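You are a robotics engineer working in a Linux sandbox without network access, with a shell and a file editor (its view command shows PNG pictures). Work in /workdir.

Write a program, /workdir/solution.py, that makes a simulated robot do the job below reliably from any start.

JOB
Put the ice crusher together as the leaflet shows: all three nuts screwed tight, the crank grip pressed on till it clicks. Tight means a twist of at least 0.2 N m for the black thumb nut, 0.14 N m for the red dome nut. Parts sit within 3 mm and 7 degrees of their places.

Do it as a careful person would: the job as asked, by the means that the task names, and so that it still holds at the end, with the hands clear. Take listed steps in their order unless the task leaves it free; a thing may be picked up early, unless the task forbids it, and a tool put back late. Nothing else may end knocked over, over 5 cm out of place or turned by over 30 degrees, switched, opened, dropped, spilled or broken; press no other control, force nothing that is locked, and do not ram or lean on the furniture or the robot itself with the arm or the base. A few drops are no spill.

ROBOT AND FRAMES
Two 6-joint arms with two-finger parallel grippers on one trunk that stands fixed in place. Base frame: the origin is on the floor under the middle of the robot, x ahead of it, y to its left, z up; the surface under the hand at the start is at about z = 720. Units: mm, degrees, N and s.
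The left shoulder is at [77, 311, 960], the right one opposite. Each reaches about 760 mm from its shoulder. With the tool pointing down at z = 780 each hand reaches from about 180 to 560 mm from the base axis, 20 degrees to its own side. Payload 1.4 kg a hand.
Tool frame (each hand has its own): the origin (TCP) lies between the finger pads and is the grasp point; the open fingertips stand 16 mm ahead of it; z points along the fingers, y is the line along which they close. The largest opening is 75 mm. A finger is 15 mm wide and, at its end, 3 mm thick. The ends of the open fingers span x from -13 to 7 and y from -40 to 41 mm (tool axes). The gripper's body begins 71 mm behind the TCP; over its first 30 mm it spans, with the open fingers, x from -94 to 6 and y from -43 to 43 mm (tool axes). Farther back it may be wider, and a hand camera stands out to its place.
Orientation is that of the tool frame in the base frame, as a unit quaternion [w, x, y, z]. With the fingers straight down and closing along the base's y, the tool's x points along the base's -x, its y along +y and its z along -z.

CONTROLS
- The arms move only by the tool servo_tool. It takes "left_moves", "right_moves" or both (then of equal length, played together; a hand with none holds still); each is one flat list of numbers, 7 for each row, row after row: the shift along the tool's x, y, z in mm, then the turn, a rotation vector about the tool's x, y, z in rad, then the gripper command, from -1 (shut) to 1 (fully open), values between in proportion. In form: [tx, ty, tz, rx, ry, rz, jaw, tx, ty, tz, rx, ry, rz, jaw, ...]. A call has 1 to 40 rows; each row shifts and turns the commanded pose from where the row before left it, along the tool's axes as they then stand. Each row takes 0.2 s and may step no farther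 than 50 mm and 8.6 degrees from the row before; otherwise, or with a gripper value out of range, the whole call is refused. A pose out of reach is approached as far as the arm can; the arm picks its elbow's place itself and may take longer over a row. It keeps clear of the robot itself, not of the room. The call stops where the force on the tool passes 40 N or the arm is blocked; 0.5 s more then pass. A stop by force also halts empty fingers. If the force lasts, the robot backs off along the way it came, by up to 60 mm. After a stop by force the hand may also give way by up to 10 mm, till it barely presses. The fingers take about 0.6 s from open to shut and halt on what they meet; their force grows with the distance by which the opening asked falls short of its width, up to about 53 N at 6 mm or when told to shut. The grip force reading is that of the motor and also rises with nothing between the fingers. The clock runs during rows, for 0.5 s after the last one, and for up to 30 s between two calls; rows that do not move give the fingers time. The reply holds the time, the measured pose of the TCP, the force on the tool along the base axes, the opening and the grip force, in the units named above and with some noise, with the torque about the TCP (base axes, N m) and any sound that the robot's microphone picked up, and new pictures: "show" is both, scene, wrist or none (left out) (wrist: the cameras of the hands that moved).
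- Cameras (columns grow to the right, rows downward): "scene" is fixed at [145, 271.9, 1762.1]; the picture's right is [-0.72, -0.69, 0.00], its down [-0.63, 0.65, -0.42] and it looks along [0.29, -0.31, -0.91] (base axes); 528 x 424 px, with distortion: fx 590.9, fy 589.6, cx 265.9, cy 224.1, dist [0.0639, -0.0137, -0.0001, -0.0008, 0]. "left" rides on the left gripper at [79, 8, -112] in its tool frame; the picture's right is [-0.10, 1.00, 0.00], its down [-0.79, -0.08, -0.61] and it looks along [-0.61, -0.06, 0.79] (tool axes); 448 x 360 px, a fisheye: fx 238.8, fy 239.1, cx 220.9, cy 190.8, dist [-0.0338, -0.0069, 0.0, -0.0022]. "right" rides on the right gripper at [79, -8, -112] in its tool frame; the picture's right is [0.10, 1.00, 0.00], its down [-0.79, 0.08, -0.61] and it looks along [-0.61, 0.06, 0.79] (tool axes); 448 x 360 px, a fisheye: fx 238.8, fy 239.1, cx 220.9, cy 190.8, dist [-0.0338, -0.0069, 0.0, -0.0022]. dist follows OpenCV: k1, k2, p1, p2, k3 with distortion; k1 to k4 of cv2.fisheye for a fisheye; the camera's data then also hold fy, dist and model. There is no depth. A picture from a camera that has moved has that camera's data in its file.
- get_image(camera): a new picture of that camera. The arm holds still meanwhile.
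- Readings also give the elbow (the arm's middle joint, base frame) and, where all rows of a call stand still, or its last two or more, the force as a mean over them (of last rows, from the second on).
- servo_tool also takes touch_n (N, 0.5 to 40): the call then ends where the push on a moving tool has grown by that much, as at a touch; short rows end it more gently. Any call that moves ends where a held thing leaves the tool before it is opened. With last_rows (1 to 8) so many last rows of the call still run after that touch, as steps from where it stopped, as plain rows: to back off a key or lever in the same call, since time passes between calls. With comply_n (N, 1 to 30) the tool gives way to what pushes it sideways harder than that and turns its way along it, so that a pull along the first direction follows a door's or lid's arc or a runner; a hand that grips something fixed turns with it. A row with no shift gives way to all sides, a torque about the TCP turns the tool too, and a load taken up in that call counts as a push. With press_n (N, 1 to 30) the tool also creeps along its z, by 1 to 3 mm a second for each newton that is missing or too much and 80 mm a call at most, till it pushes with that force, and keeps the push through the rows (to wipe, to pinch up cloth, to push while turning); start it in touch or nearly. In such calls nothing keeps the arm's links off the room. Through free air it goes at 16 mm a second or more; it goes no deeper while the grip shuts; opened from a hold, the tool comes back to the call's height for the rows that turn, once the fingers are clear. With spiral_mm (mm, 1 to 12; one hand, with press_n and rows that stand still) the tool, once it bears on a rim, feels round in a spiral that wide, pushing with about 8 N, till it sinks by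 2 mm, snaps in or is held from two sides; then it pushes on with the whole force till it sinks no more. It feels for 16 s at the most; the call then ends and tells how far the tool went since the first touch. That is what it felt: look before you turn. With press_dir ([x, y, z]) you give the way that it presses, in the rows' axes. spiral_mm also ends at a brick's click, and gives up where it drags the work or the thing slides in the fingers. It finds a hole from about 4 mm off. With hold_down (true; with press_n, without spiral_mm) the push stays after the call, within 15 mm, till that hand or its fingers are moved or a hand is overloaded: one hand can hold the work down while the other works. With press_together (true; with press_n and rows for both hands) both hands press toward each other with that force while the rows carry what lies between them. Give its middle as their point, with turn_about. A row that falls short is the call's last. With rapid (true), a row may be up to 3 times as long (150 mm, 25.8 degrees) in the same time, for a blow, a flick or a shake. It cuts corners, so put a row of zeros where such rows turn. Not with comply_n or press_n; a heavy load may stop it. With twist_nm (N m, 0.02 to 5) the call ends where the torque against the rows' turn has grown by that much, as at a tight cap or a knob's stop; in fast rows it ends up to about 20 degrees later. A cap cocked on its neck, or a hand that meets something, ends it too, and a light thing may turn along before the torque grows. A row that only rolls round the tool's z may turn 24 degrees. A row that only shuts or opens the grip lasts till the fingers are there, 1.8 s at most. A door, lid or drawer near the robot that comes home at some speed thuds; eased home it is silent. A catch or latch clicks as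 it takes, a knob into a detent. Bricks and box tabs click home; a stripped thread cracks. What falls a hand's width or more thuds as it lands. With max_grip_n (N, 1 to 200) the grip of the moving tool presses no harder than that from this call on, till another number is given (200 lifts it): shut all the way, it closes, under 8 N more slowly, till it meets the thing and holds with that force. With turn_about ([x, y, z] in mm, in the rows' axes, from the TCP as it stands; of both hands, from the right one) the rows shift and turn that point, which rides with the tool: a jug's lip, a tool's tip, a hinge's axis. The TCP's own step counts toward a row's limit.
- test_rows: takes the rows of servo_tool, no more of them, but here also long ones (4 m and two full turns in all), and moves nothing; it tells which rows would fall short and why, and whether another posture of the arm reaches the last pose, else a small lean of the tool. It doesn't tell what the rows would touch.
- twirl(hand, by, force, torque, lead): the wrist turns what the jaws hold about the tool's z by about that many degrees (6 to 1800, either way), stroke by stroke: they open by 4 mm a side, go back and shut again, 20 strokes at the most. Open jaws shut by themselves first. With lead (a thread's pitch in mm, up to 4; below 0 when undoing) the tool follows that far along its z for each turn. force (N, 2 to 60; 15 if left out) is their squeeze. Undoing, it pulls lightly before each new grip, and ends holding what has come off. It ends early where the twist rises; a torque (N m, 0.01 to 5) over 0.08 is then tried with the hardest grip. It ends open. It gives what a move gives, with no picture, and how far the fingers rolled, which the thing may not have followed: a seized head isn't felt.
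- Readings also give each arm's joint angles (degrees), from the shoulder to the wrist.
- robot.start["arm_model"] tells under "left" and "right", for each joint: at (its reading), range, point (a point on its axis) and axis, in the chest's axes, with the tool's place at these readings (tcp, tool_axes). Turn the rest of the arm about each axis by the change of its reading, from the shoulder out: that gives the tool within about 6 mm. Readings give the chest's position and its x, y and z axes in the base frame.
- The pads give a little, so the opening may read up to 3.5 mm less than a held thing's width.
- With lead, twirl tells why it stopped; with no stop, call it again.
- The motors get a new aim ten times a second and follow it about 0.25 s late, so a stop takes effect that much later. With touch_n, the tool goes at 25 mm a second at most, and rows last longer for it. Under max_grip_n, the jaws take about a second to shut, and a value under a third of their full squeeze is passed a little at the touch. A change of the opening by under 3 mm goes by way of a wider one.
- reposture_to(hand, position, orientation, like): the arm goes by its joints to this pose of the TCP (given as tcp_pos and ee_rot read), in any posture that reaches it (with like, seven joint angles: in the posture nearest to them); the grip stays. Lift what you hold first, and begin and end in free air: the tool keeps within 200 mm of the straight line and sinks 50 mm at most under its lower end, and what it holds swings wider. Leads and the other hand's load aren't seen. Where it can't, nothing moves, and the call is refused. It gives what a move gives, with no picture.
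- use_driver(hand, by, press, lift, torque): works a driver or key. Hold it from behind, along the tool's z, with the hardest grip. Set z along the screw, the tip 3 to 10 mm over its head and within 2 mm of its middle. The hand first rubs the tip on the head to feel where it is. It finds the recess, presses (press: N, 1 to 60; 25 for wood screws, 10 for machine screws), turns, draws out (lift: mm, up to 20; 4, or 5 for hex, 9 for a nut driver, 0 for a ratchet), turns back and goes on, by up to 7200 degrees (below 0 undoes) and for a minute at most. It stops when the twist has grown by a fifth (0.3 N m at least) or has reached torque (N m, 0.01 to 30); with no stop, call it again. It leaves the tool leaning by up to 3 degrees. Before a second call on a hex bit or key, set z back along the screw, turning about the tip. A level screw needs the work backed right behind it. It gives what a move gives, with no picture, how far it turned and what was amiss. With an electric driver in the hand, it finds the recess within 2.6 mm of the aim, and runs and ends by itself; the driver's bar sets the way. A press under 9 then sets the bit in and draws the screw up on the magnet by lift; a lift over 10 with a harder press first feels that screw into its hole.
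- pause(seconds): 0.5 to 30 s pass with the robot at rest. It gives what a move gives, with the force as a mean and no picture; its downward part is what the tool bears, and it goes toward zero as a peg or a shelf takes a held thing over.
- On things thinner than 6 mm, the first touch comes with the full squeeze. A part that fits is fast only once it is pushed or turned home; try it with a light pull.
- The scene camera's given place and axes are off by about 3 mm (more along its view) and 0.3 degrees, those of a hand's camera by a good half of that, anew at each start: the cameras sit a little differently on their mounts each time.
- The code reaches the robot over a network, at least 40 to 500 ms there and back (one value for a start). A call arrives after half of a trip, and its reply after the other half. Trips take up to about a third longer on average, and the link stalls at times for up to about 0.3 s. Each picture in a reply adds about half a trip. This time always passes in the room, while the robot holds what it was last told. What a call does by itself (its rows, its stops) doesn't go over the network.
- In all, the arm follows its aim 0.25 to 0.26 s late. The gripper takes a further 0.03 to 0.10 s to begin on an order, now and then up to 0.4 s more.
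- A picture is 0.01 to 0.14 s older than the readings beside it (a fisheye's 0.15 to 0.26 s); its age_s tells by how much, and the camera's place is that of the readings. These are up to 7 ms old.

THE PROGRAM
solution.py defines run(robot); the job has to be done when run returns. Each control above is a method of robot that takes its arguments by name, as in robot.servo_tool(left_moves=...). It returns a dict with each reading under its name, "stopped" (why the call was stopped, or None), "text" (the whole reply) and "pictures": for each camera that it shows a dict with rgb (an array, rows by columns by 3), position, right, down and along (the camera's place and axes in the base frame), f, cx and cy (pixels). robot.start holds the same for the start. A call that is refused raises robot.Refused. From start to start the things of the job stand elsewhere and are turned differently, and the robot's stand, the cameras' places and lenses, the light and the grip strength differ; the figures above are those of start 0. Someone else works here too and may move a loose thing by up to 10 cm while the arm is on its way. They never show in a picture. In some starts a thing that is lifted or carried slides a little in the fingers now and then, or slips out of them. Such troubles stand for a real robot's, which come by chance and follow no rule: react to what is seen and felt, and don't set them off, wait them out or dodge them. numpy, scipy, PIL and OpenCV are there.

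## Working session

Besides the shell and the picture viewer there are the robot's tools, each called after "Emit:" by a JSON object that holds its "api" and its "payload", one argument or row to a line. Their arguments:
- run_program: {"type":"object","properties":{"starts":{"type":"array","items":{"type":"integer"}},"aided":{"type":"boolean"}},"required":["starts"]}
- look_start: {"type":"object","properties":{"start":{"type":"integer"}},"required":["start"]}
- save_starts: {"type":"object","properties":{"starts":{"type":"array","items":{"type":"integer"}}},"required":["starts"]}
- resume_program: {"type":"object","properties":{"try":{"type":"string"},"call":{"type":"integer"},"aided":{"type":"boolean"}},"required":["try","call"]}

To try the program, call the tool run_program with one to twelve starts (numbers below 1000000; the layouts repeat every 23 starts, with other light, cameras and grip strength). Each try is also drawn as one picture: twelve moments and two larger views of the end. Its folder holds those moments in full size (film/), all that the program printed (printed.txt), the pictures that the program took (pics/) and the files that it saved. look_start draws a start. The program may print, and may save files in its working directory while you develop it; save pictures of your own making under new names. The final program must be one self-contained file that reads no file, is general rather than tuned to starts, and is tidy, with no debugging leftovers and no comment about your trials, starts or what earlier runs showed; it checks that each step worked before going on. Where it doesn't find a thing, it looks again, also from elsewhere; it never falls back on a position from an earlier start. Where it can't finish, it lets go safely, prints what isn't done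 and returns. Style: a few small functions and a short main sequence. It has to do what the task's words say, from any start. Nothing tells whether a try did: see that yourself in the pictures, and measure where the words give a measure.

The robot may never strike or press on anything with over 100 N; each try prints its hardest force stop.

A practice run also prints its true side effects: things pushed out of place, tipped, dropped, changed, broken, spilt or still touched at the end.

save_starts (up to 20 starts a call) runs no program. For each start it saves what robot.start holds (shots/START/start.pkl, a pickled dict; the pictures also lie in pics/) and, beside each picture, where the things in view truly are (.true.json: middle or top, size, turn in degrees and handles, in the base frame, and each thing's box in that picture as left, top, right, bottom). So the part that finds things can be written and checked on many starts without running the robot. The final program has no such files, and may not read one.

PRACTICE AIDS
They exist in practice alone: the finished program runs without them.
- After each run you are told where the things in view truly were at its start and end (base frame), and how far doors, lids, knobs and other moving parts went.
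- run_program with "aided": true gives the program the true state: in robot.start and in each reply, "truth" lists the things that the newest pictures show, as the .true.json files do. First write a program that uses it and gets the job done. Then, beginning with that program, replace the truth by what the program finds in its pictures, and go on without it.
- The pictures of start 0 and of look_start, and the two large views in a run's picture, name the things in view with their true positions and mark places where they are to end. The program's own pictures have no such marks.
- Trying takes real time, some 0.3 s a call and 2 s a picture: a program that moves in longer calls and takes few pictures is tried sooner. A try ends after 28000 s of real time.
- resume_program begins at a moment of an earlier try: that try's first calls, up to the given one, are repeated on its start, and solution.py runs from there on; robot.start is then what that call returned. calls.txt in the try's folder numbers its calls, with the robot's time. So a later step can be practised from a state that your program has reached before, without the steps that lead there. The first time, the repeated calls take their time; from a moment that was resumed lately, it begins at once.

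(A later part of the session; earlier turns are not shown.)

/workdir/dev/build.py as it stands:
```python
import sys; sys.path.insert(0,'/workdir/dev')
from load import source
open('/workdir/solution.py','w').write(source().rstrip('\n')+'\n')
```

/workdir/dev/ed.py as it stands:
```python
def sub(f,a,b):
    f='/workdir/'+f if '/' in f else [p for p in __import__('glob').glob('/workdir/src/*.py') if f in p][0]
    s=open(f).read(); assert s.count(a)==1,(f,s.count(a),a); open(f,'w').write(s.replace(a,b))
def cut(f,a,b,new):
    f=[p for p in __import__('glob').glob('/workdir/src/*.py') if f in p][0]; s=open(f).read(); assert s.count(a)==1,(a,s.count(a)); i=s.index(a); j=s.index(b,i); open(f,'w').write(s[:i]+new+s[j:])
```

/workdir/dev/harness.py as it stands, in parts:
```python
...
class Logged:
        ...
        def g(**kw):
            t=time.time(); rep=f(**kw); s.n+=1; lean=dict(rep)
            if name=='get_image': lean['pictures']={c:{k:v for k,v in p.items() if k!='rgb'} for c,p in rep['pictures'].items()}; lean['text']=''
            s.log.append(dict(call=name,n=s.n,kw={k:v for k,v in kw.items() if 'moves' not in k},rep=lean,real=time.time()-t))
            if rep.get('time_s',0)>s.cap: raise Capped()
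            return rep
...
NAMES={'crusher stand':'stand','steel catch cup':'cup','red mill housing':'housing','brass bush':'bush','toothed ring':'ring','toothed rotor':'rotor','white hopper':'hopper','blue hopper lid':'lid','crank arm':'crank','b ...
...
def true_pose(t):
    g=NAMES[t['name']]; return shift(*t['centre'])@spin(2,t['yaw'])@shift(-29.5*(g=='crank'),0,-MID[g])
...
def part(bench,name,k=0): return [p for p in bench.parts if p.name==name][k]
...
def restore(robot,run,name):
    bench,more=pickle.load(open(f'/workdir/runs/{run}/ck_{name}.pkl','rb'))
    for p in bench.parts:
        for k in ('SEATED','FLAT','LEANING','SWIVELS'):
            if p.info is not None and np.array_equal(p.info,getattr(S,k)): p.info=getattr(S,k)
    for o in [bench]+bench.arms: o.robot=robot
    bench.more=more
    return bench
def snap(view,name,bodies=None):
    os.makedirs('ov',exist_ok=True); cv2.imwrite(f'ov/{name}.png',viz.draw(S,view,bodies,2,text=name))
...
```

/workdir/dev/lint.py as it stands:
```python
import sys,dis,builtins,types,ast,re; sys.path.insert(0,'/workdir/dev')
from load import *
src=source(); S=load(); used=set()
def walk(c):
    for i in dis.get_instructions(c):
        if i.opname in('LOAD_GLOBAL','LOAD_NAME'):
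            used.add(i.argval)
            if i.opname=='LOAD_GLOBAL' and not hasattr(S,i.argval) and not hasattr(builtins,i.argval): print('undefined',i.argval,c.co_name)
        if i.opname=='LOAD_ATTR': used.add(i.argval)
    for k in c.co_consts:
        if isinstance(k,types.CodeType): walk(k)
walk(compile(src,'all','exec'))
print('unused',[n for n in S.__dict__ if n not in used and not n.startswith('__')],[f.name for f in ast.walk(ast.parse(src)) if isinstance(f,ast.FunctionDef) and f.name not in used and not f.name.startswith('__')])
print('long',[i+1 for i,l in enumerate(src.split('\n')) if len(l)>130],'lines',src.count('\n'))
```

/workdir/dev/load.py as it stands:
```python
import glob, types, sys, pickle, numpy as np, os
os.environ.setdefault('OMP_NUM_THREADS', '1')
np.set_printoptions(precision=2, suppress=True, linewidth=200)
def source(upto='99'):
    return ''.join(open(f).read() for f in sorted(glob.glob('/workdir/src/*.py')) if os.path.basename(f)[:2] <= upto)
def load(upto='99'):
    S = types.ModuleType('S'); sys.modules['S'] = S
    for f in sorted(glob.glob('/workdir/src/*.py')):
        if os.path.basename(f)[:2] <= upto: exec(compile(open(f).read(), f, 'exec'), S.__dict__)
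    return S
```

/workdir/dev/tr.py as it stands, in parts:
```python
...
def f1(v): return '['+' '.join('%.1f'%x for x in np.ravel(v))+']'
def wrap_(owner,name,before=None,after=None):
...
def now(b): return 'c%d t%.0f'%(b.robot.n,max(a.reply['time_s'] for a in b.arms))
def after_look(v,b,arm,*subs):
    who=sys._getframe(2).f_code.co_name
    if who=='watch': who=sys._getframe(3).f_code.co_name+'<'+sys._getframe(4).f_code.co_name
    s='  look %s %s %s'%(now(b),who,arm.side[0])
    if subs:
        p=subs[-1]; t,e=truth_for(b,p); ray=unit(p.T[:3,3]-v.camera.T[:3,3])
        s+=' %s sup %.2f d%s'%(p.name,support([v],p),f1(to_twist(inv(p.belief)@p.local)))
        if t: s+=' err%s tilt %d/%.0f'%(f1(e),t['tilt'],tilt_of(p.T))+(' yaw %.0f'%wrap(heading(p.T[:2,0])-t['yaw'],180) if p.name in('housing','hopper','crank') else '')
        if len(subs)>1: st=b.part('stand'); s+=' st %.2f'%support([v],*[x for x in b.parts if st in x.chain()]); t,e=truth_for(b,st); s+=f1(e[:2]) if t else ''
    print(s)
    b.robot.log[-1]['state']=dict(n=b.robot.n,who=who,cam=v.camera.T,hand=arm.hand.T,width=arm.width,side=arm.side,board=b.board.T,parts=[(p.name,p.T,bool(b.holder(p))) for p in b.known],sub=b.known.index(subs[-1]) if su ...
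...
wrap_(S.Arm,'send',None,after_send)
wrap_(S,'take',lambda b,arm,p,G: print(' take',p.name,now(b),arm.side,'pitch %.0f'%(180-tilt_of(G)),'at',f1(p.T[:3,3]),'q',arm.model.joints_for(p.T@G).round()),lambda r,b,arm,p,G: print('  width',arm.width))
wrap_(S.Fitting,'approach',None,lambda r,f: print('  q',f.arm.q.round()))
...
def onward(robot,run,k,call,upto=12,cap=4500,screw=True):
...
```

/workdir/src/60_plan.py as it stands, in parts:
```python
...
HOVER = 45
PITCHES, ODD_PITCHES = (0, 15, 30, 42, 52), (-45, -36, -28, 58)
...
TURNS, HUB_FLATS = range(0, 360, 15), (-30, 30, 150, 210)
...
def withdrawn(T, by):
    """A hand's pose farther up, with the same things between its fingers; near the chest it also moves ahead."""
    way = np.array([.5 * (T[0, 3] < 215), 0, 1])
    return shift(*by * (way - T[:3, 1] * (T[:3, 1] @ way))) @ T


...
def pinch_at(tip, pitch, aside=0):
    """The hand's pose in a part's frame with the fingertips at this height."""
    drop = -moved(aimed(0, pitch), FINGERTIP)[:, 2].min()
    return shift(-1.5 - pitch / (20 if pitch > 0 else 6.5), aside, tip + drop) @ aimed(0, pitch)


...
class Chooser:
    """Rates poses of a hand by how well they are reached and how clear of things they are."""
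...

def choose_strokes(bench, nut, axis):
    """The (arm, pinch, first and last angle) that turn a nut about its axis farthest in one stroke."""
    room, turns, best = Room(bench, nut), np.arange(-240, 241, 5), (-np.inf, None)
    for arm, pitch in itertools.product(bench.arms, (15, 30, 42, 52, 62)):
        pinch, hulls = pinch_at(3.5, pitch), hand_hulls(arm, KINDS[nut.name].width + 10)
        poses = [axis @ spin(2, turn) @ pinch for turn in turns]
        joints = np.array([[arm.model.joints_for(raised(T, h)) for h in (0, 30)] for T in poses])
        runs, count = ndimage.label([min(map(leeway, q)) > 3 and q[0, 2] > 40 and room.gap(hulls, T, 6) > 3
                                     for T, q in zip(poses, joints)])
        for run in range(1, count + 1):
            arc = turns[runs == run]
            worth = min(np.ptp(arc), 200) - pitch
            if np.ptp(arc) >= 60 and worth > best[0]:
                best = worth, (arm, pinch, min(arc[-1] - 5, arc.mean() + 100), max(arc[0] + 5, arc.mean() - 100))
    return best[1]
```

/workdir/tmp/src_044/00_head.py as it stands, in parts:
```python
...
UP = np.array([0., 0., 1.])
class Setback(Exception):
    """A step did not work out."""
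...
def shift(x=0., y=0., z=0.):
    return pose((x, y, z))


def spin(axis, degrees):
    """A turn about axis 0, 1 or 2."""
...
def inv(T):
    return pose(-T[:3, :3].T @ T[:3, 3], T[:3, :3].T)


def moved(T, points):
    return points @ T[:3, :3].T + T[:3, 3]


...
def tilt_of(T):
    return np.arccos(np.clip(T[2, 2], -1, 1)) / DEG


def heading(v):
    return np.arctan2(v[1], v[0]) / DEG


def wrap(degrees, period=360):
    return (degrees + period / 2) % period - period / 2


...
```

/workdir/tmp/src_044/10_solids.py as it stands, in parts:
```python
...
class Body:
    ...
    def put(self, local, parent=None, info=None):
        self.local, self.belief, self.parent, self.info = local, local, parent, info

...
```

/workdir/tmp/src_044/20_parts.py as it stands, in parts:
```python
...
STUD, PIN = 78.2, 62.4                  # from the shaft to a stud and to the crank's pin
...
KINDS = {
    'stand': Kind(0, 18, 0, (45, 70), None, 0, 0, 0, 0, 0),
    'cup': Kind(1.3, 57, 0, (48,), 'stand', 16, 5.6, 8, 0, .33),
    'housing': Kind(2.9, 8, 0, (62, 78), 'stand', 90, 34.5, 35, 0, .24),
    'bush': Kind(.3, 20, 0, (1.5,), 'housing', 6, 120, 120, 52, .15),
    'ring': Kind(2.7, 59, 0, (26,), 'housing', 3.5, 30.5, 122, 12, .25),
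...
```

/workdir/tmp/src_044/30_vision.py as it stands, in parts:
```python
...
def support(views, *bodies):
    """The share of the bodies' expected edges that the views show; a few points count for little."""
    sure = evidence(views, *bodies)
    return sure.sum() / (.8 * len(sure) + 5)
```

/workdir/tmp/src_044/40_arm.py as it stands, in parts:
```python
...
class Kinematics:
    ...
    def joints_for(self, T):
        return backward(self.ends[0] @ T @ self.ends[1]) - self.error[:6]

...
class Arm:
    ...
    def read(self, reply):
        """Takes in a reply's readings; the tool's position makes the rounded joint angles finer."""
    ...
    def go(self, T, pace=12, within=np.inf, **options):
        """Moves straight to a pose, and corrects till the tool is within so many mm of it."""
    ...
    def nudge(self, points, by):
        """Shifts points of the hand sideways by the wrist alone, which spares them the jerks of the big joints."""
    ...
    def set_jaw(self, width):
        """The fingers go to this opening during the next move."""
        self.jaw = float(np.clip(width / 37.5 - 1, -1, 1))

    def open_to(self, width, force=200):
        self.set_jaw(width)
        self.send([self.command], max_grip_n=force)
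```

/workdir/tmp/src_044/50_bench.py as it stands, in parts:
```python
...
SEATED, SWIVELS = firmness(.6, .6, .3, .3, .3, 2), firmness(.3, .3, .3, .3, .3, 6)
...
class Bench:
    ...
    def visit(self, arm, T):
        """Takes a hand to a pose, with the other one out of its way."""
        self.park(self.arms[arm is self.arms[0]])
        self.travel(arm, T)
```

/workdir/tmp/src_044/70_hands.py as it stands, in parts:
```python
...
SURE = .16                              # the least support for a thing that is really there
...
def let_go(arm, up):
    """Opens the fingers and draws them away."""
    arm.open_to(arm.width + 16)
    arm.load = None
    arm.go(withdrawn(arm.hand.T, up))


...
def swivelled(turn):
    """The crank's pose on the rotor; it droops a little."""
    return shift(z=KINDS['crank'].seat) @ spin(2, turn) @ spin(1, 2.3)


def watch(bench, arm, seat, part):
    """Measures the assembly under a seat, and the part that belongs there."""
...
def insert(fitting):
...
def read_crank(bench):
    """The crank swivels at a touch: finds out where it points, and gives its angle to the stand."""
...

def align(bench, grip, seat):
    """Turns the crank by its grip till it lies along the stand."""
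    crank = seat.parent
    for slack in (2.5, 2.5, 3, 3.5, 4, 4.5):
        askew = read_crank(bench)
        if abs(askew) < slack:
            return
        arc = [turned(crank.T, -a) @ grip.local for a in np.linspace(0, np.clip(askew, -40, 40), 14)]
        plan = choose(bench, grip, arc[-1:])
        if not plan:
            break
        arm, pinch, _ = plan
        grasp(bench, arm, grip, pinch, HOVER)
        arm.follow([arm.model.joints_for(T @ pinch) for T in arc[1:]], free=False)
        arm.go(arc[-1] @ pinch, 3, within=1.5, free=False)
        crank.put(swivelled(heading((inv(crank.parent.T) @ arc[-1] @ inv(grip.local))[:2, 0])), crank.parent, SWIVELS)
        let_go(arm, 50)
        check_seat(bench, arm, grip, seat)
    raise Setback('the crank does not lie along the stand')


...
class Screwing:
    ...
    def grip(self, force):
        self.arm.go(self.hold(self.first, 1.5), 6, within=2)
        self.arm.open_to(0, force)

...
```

```bash
cd /workdir && cat > dev/al_stat.py <<'E'
import sys,glob; sys.path.insert(0,'/workdir/dev')
from harness import *
for d in sorted(glob.glob('/workdir/runs/%s*/log.pkl'%sys.argv[1])):
    log=pickle.load(open(d,'rb'))
    for e in log:
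        s=e.get('state')
        if s and s['who'] in('read_crank<align','read_crank<gauge'):
            T={NAMES.get(t['name']):t for t in e['rep'].get('truth') or []}; P={n:T_ for n,T_,_ in s['parts']}
            if not {'stand','grip','crank'}<=set(T): continue
            st=true_pose(T['stand']); g=moved(inv(st),np.array(T['grip']['centre'])); dm=moved(inv(st),np.array(T['dome']['centre'])) if 'dome' in T else np.zeros(3)
            mg=moved(inv(P['stand']),moved(P['grip'],17*UP)); mh=(inv(P['stand'])@P['crank'])[:3,3]; sg=np.sign(g[0]); sm=np.sign(mg[0]); eye=moved(inv(P['stand']),s['cam'][:3,3])*[sm,sm,1]-[64,0,221]
            print(d.split('/')[-2],s['n'],s['side'][0],'true ang %d lat %.1f rad %.1f hub %.1f'%(wrap(T['crank']['yaw']-T['stand']['yaw'],180),g[1]*sg,abs(g[0]),dm[1]*sg),'| meas ang %.1f lat %.1f hub %.1f'%(wrap(heading(P['crank'][:2,0])-heading(P['stand'][:2,0]),180),mg[1]*sm,mh[1]*sm),'eye',eye.round())
E
python3 dev/al_stat.py 035; grep -H "== 11\|== 10" runs/035*/dev.txt; ls runs/035_start23
```

```text
035_start23 913 r true ang -29 lat -30.0 rad 56.0 hub 1.0 | meas ang -28.5 lat -29.6 hub 0.5 eye [-176.  147.  108.]
035_start23 932 r true ang -1 lat -0.0 rad 65.0 hub 1.0 | meas ang -0.2 lat 0.9 hub 0.8 eye [-174.  142.  108.]
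035_start24 920 r true ang -12 lat -13.0 rad 62.0 hub -0.0 | meas ang -10.7 lat -12.7 hub -0.9 eye [-163.  148.  101.]
035_start24 946 r true ang -5 lat -5.0 rad 63.0 hub -0.0 | meas ang -2.9 lat -3.6 hub -0.4 eye [-168.  146.  102.]
035_start27 1002 l true ang 4 lat 4.8 rad 64.2 hub -0.0 | meas ang 2.5 lat 3.1 hub 0.4 eye [ 45. 138. 108.]
035_start28 981 l true ang -16 lat -18.0 rad 61.0 hub -1.0 | meas ang -14.9 lat -16.6 hub -0.2 eye [-167. -141.  102.]
035_start28 1001 l true ang -2 lat -4.0 rad 64.0 hub -1.0 | meas ang -2.0 lat -2.5 hub -0.2 eye [-169. -139.  103.]
035_start31 1426 r true ang 9 lat 11.2 rad 63.2 hub 0.7 | meas ang 9.9 lat 11.2 hub 0.4 eye [-180.   43.  163.]
035_start31 1454 r true ang 2 lat 3.3 rad 64.7 hub 0.7 | meas ang 2.3 lat 2.5 hub 0.1 eye [-179.   45.  158.]
035_start32 903 l true ang -10 lat -13.0 rad 64.0 hub -1.0 | meas ang -9.0 lat -10.5 hub -0.5 eye [-177. -135.  104.]
035_start32 922 l true ang -4 lat -5.0 rad 65.0 hub -1.0 | meas ang -2.2 lat -2.8 hub -0.4 eye [-177. -137.  104.]
035_start34 1096 l true ang 22 lat 25.3 rad 59.3 hub 1.0 | meas ang 22.3 lat 23.2 hub -0.8 eye [ -9. 166. 105.]
035_start34 1111 l true ang 2 lat 2.9 rad 64.7 hub 1.0 | meas ang 2.5 lat 1.1 hub -1.5 eye [-11. 167. 106.]
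035_start35 946 r true ang 15 lat 18.0 rad 62.0 hub -0.0 | meas ang 16.9 lat 18.4 hub -0.0 eye [-161.  152.  104.]
035_start35 966 r true ang -1 lat -0.0 rad 64.0 hub -0.0 | meas ang 0.5 lat 0.2 hub -0.3 eye [-165.  149.  102.]
035_start37 936 r true ang 33 lat 37.0 rad 54.0 hub 1.0 | meas ang 33.2 lat 35.3 hub 0.6 eye [-180.  140.  107.]
035_start37 955 r true ang 2 lat 3.0 rad 65.0 hub 1.0 | meas ang 1.9 lat 2.4 hub 0.2 eye [-177.  138.  106.]
035_start39 1014 r true ang -5 lat -6.0 rad 65.0 hub -1.0 | meas ang -4.3 lat -4.9 hub -0.1 eye [  45. -138.  105.]
035_start39 1035 r true ang -2 lat -2.0 rad 64.0 hub -1.0 | meas ang -1.1 lat -1.7 hub -0.4 eye [  51. -138.  104.]
035_start45 1000 l true ang -2 lat -2.0 rad 64.0 hub 1.0 | meas ang -2.1 lat -2.9 hub -0.6 eye [ 41. 146. 107.]
runs/035_start23/dev.txt:== 10 dome c664 t1495 cpu 70
runs/035_start23/dev.txt:== 11 grip c847 t1919 cpu 75
runs/035_start24/dev.txt:== 10 dome c677 t1446 cpu 65
runs/035_start24/dev.txt:== 11 grip c852 t1852 cpu 71
runs/035_start27/dev.txt:== 10 dome c787 t1859 cpu 96
runs/035_start27/dev.txt:== 11 grip c955 t2295 cpu 105
runs/035_start28/dev.txt:== 10 dome c706 t1640 cpu 76
runs/035_start28/dev.txt:== 11 grip c948 t2215 cpu 82
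runs/035_start31/dev.txt:== 10 dome c1142 t2576 cpu 162
runs/035_start31/dev.txt:== 11 grip c1395 t3173 cpu 170
runs/035_start32/dev.txt:== 10 dome c682 t1609 cpu 76
runs/035_start32/dev.txt:== 11 grip c863 t2054 cpu 81
runs/035_start34/dev.txt:== 10 dome c880 t1759 cpu 84
runs/035_start34/dev.txt:== 11 grip c1060 t2176 cpu 90
runs/035_start35/dev.txt:== 10 dome c724 t1555 cpu 79
runs/035_start35/dev.txt:== 11 grip c912 t1974 cpu 84
runs/035_start37/dev.txt:== 10 dome c710 t1538 cpu 83
runs/035_start37/dev.txt:== 11 grip c902 t1962 cpu 88
runs/035_start39/dev.txt:== 10 dome c748 t1728 cpu 79
runs/035_start39/dev.txt:== 11 grip c978 t2304 cpu 87
runs/035_start45/dev.txt:== 10 dome c724 t1526 cpu 72
runs/035_start45/dev.txt:== 11 grip c915 t1959 cpu 78
calls.txt
ck_0.pkl
ck_1.pkl
ck_10.pkl
ck_11.pkl
ck_2.pkl
ck_3.pkl
ck_4.pkl
ck_5.pkl
ck_6.pkl
ck_7.pkl
ck_8.pkl
ck_9.pkl
dev.txt
film
film.png
log.pkl
pics
printed.txt
solution.py
```

```bash
cd /workdir && python3 - <<'E'
import sys; sys.path.insert(0,'dev')
from ed import *
sub('60_','''def choose_strokes(bench, nut, axis):''','''def choose_straddle(bench, grip):
    """A hand, and its pose on the stand, with a finger on either side of the grip's place over the stand's axis."""
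    chooser, stand, options = Chooser(bench, grip), bench.part('stand').T, []
    place = shift(*(inv(stand) @ grip.T)[:3, 3] * [1, 0, 1])
    for arm, turn, pitch in itertools.product(bench.arms, TURNS, PITCHES):
        local, askew = place @ spin(2, turn) @ pinch_at(KINDS['grip'].tips[0], pitch), abs(wrap(turn, 180))
        cost = chooser.cost(arm, stand @ local, 55, (0, 20, HOVER), .3) if askew < 50 else np.inf
        if cost < np.inf:
            options.append((cost + askew / 8 + pitch / 25, arm, local))
    if not options:
        raise Setback('no hand can straddle the grip')
    return min(options, key=lambda option: option[0])[1:]


def choose_strokes(bench, nut, axis):''')
sub('70_','''def align(bench, grip, seat):
    """Turns the crank by its grip till it lies along the stand."""
    crank = seat.parent
    for slack in (2.5, 2.5, 3, 3.5, 4, 4.5):
        askew = read_crank(bench)
        if abs(askew) < slack:
            return
''','''def true_up(bench, grip, seat):
    """Centres the grip over the stand's axis by shutting the fingers on it, while the camera looks along that axis."""
    stand, (arm, local) = bench.part('stand'), choose_straddle(bench, grip)
    arm.set_jaw(55)
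    bench.visit(arm, withdrawn(stand.T @ local, HOVER))
    watch(bench, arm, seat, grip)
    arm.go(stand.T @ local, 6, within=2)
    for slack in (.6, 1, 1.3, 1.6, 2):
        seen = support([watch(bench, arm, seat, grip)], grip) > SURE
        if seen and abs(moved(inv(stand.T) @ grip.T, grip.middle)[1]) < slack:
            return let_go(arm, 50)
        for _ in range(3):
            tool = arm.hand.T[None, :3, 3]
            aside = ((stand.T @ local)[:3, 3] - tool) @ arm.hand.T[:3, 1]
            if abs(aside) > .4:
                arm.nudge(tool, np.outer(aside, arm.hand.T[:3, 1]))
        arm.open_to(0, 15)
        arm.open_to(55)
    raise Setback('the grip does not stay over the stand\\'s axis')


def align(bench, grip, seat):
    """Turns the crank by its grip till it lies along the stand."""
    crank = seat.parent
    for _ in range(6):
        askew = read_crank(bench)
        if abs(askew) < 7:
            return true_up(bench, grip, seat)
'''.replace("'the grip does not stay over the stand\\'s axis'","'the grip does not stay over the axis'"))
E
cat >> dev/tr.py <<'E'
def grip_truth(rep):
    T={NAMES.get(t['name']):t for t in rep.get('truth') or []}
    return f1(moved(inv(true_pose(T['stand'])),np.array(T['grip']['centre']))) if {'stand','grip'}<=set(T) else '?'
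def after_watch(v,b,arm,seat,p):
    if sys._getframe(2).f_code.co_name=='true_up':
        st=b.part('stand').T; print('   true_up',now(b),arm.side,'grip',f1(moved(inv(st)@p.T,p.middle)),'hand',f1((inv(st)@arm.hand.T)[:3,3]),'sup %.2f'%support([v],p),'truth',grip_truth(b.robot.log[-1]['rep']),'stand yaw %.1f'%heading(st[:2,0]),'q',arm.q.round()); snap(v,'tu%d'%b.robot.n)
wrap_(S,'watch',None,after_watch)
E
cat > dev/t_str.py <<'E'
import sys,glob; sys.path.insert(0,'/workdir/dev')
from harness import *
for d in sorted(glob.glob('/workdir/runs/035*/ck_11.pkl')):
    b=restore(None,d.split('/')[-2],11); st,c,g=b.part('stand'),b.part('crank'),b.part('grip'); b.mishaps=[]
    for end in (0,180):
        c.put(swivelled(heading(st.T[:2,0])+end-heading(c.parent.T[:2,0])),c.parent,SWIVELS); g.put(shift(PIN,0,10.5),c,SEATED)
        t=time.time(); arm,L=choose_straddle(b,g); print(d.split('/')[-2],st.T[:2,3].round(),round(heading(st.T[:2,0])),end,arm.side,'pitch %.0f'%(180-tilt_of(L)),'yaw %.0f'%heading(-L[:2,0]),L[:3,3].round(),arm.model.joints_for(st.T@L).round(),'%.1fs'%(time.time()-t))
print(vars(b).keys())
E
python3 dev/t_str.py
```

```text
035_start23 [482.  13.] -89 0 right pitch 42 yaw 180 [ 66.  -0. 235.] [ 22.  34.  67.  56.  40. -62.] 0.1s
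035_start23 [482.  13.] -89 180 right pitch 52 yaw 180 [-59.  -0. 234.] [ 33.  41.  61.  39.  43. -44.] 0.1s
035_start24 [483. -38.] -90 0 right pitch 52 yaw 180 [ 67.  -0. 234.] [ 12.  32.  75.  58.  51. -70.] 0.1s
035_start24 [483. -38.] -90 180 right pitch 52 yaw 180 [-58.  -0. 234.] [ 27.  39.  66.  44.  45. -49.] 0.1s
035_start27 [433.  57.] -87 0 left pitch 42 yaw -0 [ 60.   0. 235.] [-32.  27.  79.  45. -34.  44.] 0.1s
035_start27 [433.  57.] -87 180 left pitch 30 yaw -0 [-65.   0. 236.] [-20.  21.  83.  61. -28.  61.] 0.1s
035_start28 [485.  11.] -90 0 right pitch 42 yaw 180 [ 67.  -0. 235.] [ 23.  34.  67.  57.  36. -63.] 0.1s
035_start28 [485.  11.] -90 180 right pitch 52 yaw 180 [-58.  -0. 234.] [ 34.  42.  59.  40.  39. -45.] 0.1s
035_start31 [ 446. -107.] -130 0 right pitch 15 yaw 180 [ 64.  -0. 236.] [ 23.  10.  95.  56.   6. -25.] 0.1s
035_start31 [ 446. -107.] -130 180 right pitch 30 yaw 180 [-61.  -0. 236.] [ 28.  23.  81.  43.   9. -18.] 0.1s
035_start32 [482. -35.] -91 0 right pitch 42 yaw 180 [ 65.  -0. 236.] [ 16.  32.  70.  62.  42. -67.] 0.1s
035_start32 [482. -35.] -91 180 left pitch 42 yaw -0 [-67.   0. 235.] [-25.  34.  67.  53. -38.  58.] 0.1s
035_start34 [499.  19.] 73 0 right pitch 52 yaw -0 [ 60.   0. 234.] [ 34.  47.  54.  35.  30. -27.] 0.1s
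035_start34 [499.  19.] 73 180 right pitch 42 yaw -0 [-65.   0. 236.] [ 25.  31.  74.  44.  29. -40.] 0.1s
035_start35 [484. -35.] -90 0 right pitch 52 yaw 180 [ 67.  -0. 235.] [ 12.  34.  71.  61.  51. -71.] 0.1s
035_start35 [484. -35.] -90 180 left pitch 52 yaw -0 [-66.   0. 235.] [-21.  37.  68.  52. -47.  57.] 0.1s
035_start37 [483.  10.] -91 0 right pitch 42 yaw 180 [ 67.  -0. 236.] [ 23.  32.  71.  53.  38. -57.] 0.1s
035_start37 [483.  10.] -91 180 right pitch 52 yaw 180 [-58.  -0. 234.] [ 34.  40.  63.  37.  41. -40.] 0.1s
035_start39 [485.  11.] -91 0 right pitch 52 yaw 180 [ 67.  -0. 234.] [ 18.  34.  73.  51.  49. -60.] 0.1s
035_start39 [485.  11.] -91 180 left pitch 52 yaw -0 [-66.   0. 234.] [-16.  33.  73.  55. -48.  66.] 0.1s
035_start45 [483.  11.] -90 0 left pitch 52 yaw -0 [ 58.   0. 234.] [-30.  41.  61.  45. -45.  47.] 0.1s
035_start45 [483.  11.] -90 180 left pitch 52 yaw -0 [-67.   0. 234.] [-15.  33.  74.  55. -51.  66.] 0.1s
dict_keys(['robot', 'arms', 'board', 'random', 'parts', 'kept_free', 'mishaps', 'handled', 'chest', 'furniture', 'results', 'more'])
```

```bash
cd /workdir && python3 - <<'E'
s=open('dev/harness.py').read()
s=s.replace("    bench.more=more\n","    bench.more=more\n    if not hasattr(bench,'leaflet'): bench.leaflet=bench.furniture[-1]\n")
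open('dev/harness.py','w').write(s)
E
cat > solution.py <<'E'
import sys; sys.path.insert(0,'/workdir/dev')
from tr import *
def run(robot): onward(robot,'035_start24',11,852)
E
```

```text
(no output)
```

Emit:
{"api": "resume_program", "payload": {
  "try": "035_start24",
  "call": 852,
  "aided": true
}}

```text
start 24: the program ran to its end; ended at 1970 s after 60 calls; force stops 0; side effects: none; picture: runs/045_start24/film.png
truly, at the start (base frame, mm): crusher stand middle [482.0, -36.0, 803.0], turned -90.0 degrees; steel catch cup middle [333.0, 194.0, 763.0], turned 16.0 degrees; red mill housing middle [467.0, 209.0, 792.0], turned 0.0 degrees; brass bush middle [472.0, 149.0, 735.0], turned 129.0 degrees; toothed ring middle [287.0, 351.0, 739.0], turned 69.0 degrees; toothed rotor middle [529.0, 115.0, 778.0], turned 99.0 degrees; white hopper middle [467.0, -281.0, 754.0], turned 0.0 degrees; blue hopper lid middle [300.0, -187.0, 741.0], turned 19.0 degrees; crank arm middle [278.0, -45.0, 740.0], turned 154.0 degrees; black thumb nut middle [606.0, -154.0, 728.0], turned -31.0 degrees; black thumb nut middle [611.0, -36.0, 728.0], turned 95.0 degrees; red dome nut middle [391.0, -105.0, 739.0], turned -17.0 degrees; black crank grip middle [407.0, 42.0, 746.0], turned -128.0 degrees; crusher parts board middle [422.0, -36.0, 724.0], turned -90.0 degrees; folded teal t-shirt middle [402.0, -535.0, 749.0], turned 1.0 degrees; folded teal t-shirt middle [397.0, -517.0, 729.0], turned -1.0 degrees
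truly, at the end (base frame, mm): crusher stand middle [482.0, -37.0, 803.0], turned -90.0 degrees; steel catch cup middle [481.0, -36.0, 779.0], turned -29.0 degrees; red mill housing middle [482.0, -37.0, 882.0], turned -90.0 degrees; toothed rotor middle [482.0, -37.0, 886.0], turned 85.0 degrees; white hopper middle [482.0, -37.0, 878.0], turned 90.0 degrees; blue hopper lid middle [482.0, -38.0, 909.0], turned 48.0 degrees; crank arm middle [482.0, -7.0, 935.0], turned 90.0 degrees; black thumb nut middle [482.0, -115.0, 872.0], turned -47.0 degrees; black thumb nut middle [482.0, 41.0, 872.0], turned 95.0 degrees; red dome nut middle [482.0, -37.0, 946.0], turned -17.0 degrees; black crank grip middle [482.0, 26.0, 950.0], turned -149.0 degrees; folded teal t-shirt middle [402.0, -535.0, 749.0], turned 1.0 degrees; folded teal t-shirt middle [397.0, -517.0, 729.0], turned -1.0 degrees; teal t-shirt middle [490.0, 428.0, 734.0]
```

```bash
cd /workdir && cp tmp/solution_044.py solution.py; d=$(ls -dt runs/*/ | head -1); echo $d; grep -v "scan\|sunk\|land\|bear" $d/dev.txt | cut -c1-200 | tail -30; ls $d/ov
```

```text
runs/045_start24/
== 11 grip c852 t1852 cpu 1
  look c855 t1856 g<read_crank r crank sup 0.25 d[0.1 0.1 -0.0 -0.0 0.0 -0.5] err[2.9 -0.9 -1.1] tilt 2/4 yaw -1 st 0.48[1.0 0.4]
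  look c860 t1868 g<read_crank l crank sup 0.09 d[0.0 -0.0 0.0 0.0 0.0 0.9] err[27.5 -21.2 0.0] tilt 2/3 yaw -60 st 0.43[1.2 -0.7]
 take grip c860 t1868 left pitch 42 at [408.6 41.6 729.0] q [-42.  38. 116.  -4.  26. -34.]
  look c863 t1876 glance l grip sup 0.56 d[0.5 0.8 -0.0 0.0 0.0 -0.0] err[2.5 -0.9 -0.0] tilt 0/0
  look c865 t1879 glance l grip sup 0.41 d[0.1 1.2 0.0 0.0 -0.0 0.0] err[3.7 -1.1 0.0] tilt 0/0
  look c870 t1886 take l grip sup 0.61 d[0.1 0.1 1.0 0.0 0.0 0.0] err[4.1 0.4 -1.1] tilt 0/0
  width 21.1
  look c873 t1894 g<look l grip sup 0.64 d[0.2 0.1 1.1 -0.0 -0.0 0.0] err[3.0 -1.5 -0.0] tilt 1/1 st 0.41[1.8 -0.7]
  q [-32.  27.  74.  40.  -0.  -2.]
  look c878 t1900 g<look l grip sup 0.60 d[0.2 0.2 1.1 -0.0 0.0 0.0] err[3.0 -1.1 -0.1] tilt 2/2 st 0.42[1.5 -0.6]
  ! lean c884 heard: snap
   -> True (0.5, 0)
   lowered -0.9
  look c889 t1921 g<check_seat l grip sup 0.49 d[-1.6 -0.1 -0.7 0.2 -0.9 -0.0] err[2.8 -1.4 -0.5] tilt 2/3 st 0.46[1.9 -0.6]
  look c894 t1933 g<read_crank r crank sup 0.22 d[0.1 0.1 0.1 -0.1 -0.2 0.9] err[0.9 -2.2 0.3] tilt 2/2 yaw 1 st 0.49[1.2 -0.4]
  look c897 t1939 g<true_up r grip sup 0.41 d[-0.2 -0.1 0.2 -0.0 -0.0 -0.0] err[1.0 -1.4 0.7] tilt 2/2 st 0.30[0.9 -1.2]
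   true_up c897 t1939 right grip [-63.1 5.2 221.4] hand [-56.0 -1.6 278.2] sup 0.41 truth [-63.0 6.0 220.5] stand yaw -90.7 q [ 27.  39.  55.  55.  44. -49.]
  look c900 t1943 g<true_up r grip sup 0.72 d[-0.1 -0.0 0.0 0.1 0.0 -0.0] err[1.0 -3.2 0.6] tilt 2/2 st 0.38[0.5 -2.3]
   true_up c900 t1943 right grip [-62.4 5.9 221.2] hand [-59.8 1.6 233.8] sup 0.72 truth [-63.0 6.0 220.5] stand yaw -90.4 q [ 27.  38.  66.  44.  45. -49.]
  look c906 t1956 g<true_up r grip sup 0.69 d[-0.1 -0.1 0.0 0.0 0.0 0.0] err[0.6 -2.6 0.1] tilt 2/2 st 0.39[0.4 -2.1]
   true_up c906 t1956 right grip [-62.9 0.2 220.7] hand [-59.4 -0.6 232.3] sup 0.69 truth [-63.0 0.0 220.5] stand yaw -89.8 q [ 27.  38.  66.  45.  45. -49.]
done
tu897.png
tu900.png
tu906.png
```

```bash
cd /workdir && python3 dev/build.py; python3 dev/lint.py; python3 -c "import solution; print(solution.true_up.__doc__)"; rm -rf __pycache__; cp solution.py tmp/solution_046.py; rm -rf tmp/src_046; cp -r src tmp/src_046; diff tmp/solution_044.py solution.py; grep -c "workdir" solution.py
```

```text
unused [] ['rated']
long [] lines 2311
Centres the grip over the stand's axis by shutting the fingers on it, while the camera looks along that axis.
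1327a1328,1341
> def choose_straddle(bench, grip):
>     """A hand, and its pose on the stand, with a finger on either side of the grip's place over the stand's axis."""
>     chooser, stand, options = Chooser(bench, grip), bench.part('stand').T, []
>     place = shift(*(inv(stand) @ grip.T)[:3, 3] * [1, 0, 1])
>     for arm, turn, pitch in itertools.product(bench.arms, TURNS, PITCHES):
>         local, askew = place @ spin(2, turn) @ pinch_at(KINDS['grip'].tips[0], pitch), abs(wrap(turn, 180))
>         cost = chooser.cost(arm, stand @ local, 55, (0, 20, HOVER), .3) if askew < 50 else np.inf
>         if cost < np.inf:
>             options.append((cost + askew / 8 + pitch / 25, arm, local))
>     if not options:
>         raise Setback('no hand can straddle the grip')
>     return min(options, key=lambda option: option[0])[1:]
> 
> 
1753a1768,1788
> def true_up(bench, grip, seat):
>     """Centres the grip over the stand's axis by shutting the fingers on it, while the camera looks along that axis."""
>     stand, (arm, local) = bench.part('stand'), choose_straddle(bench, grip)
>     arm.set_jaw(55)
>     bench.visit(arm, withdrawn(stand.T @ local, HOVER))
>     watch(bench, arm, seat, grip)
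>     arm.go(stand.T @ local, 6, within=2)
>     for slack in (.6, 1, 1.3, 1.6, 2):
>         seen = support([watch(bench, arm, seat, grip)], grip) > SURE
>         if seen and abs(moved(inv(stand.T) @ grip.T, grip.middle)[1]) < slack:
>             return let_go(arm, 50)
>         for _ in range(3):
>             tool = arm.hand.T[None, :3, 3]
>             aside = ((stand.T @ local)[:3, 3] - tool) @ arm.hand.T[:3, 1]
>             if abs(aside) > .4:
>                 arm.nudge(tool, np.outer(aside, arm.hand.T[:3, 1]))
>         arm.open_to(0, 15)
>         arm.open_to(55)
>     raise Setback('the grip does not stay over the axis')
> 
> 
1757c1792
<     for slack in (2.5, 2.5, 3, 3.5, 4, 4.5):
---
>     for _ in range(6):
1759,1760c1794,1795
<         if abs(askew) < slack:
<             return
---
>         if abs(askew) < 7:
>             return true_up(bench, grip, seat)
0
```

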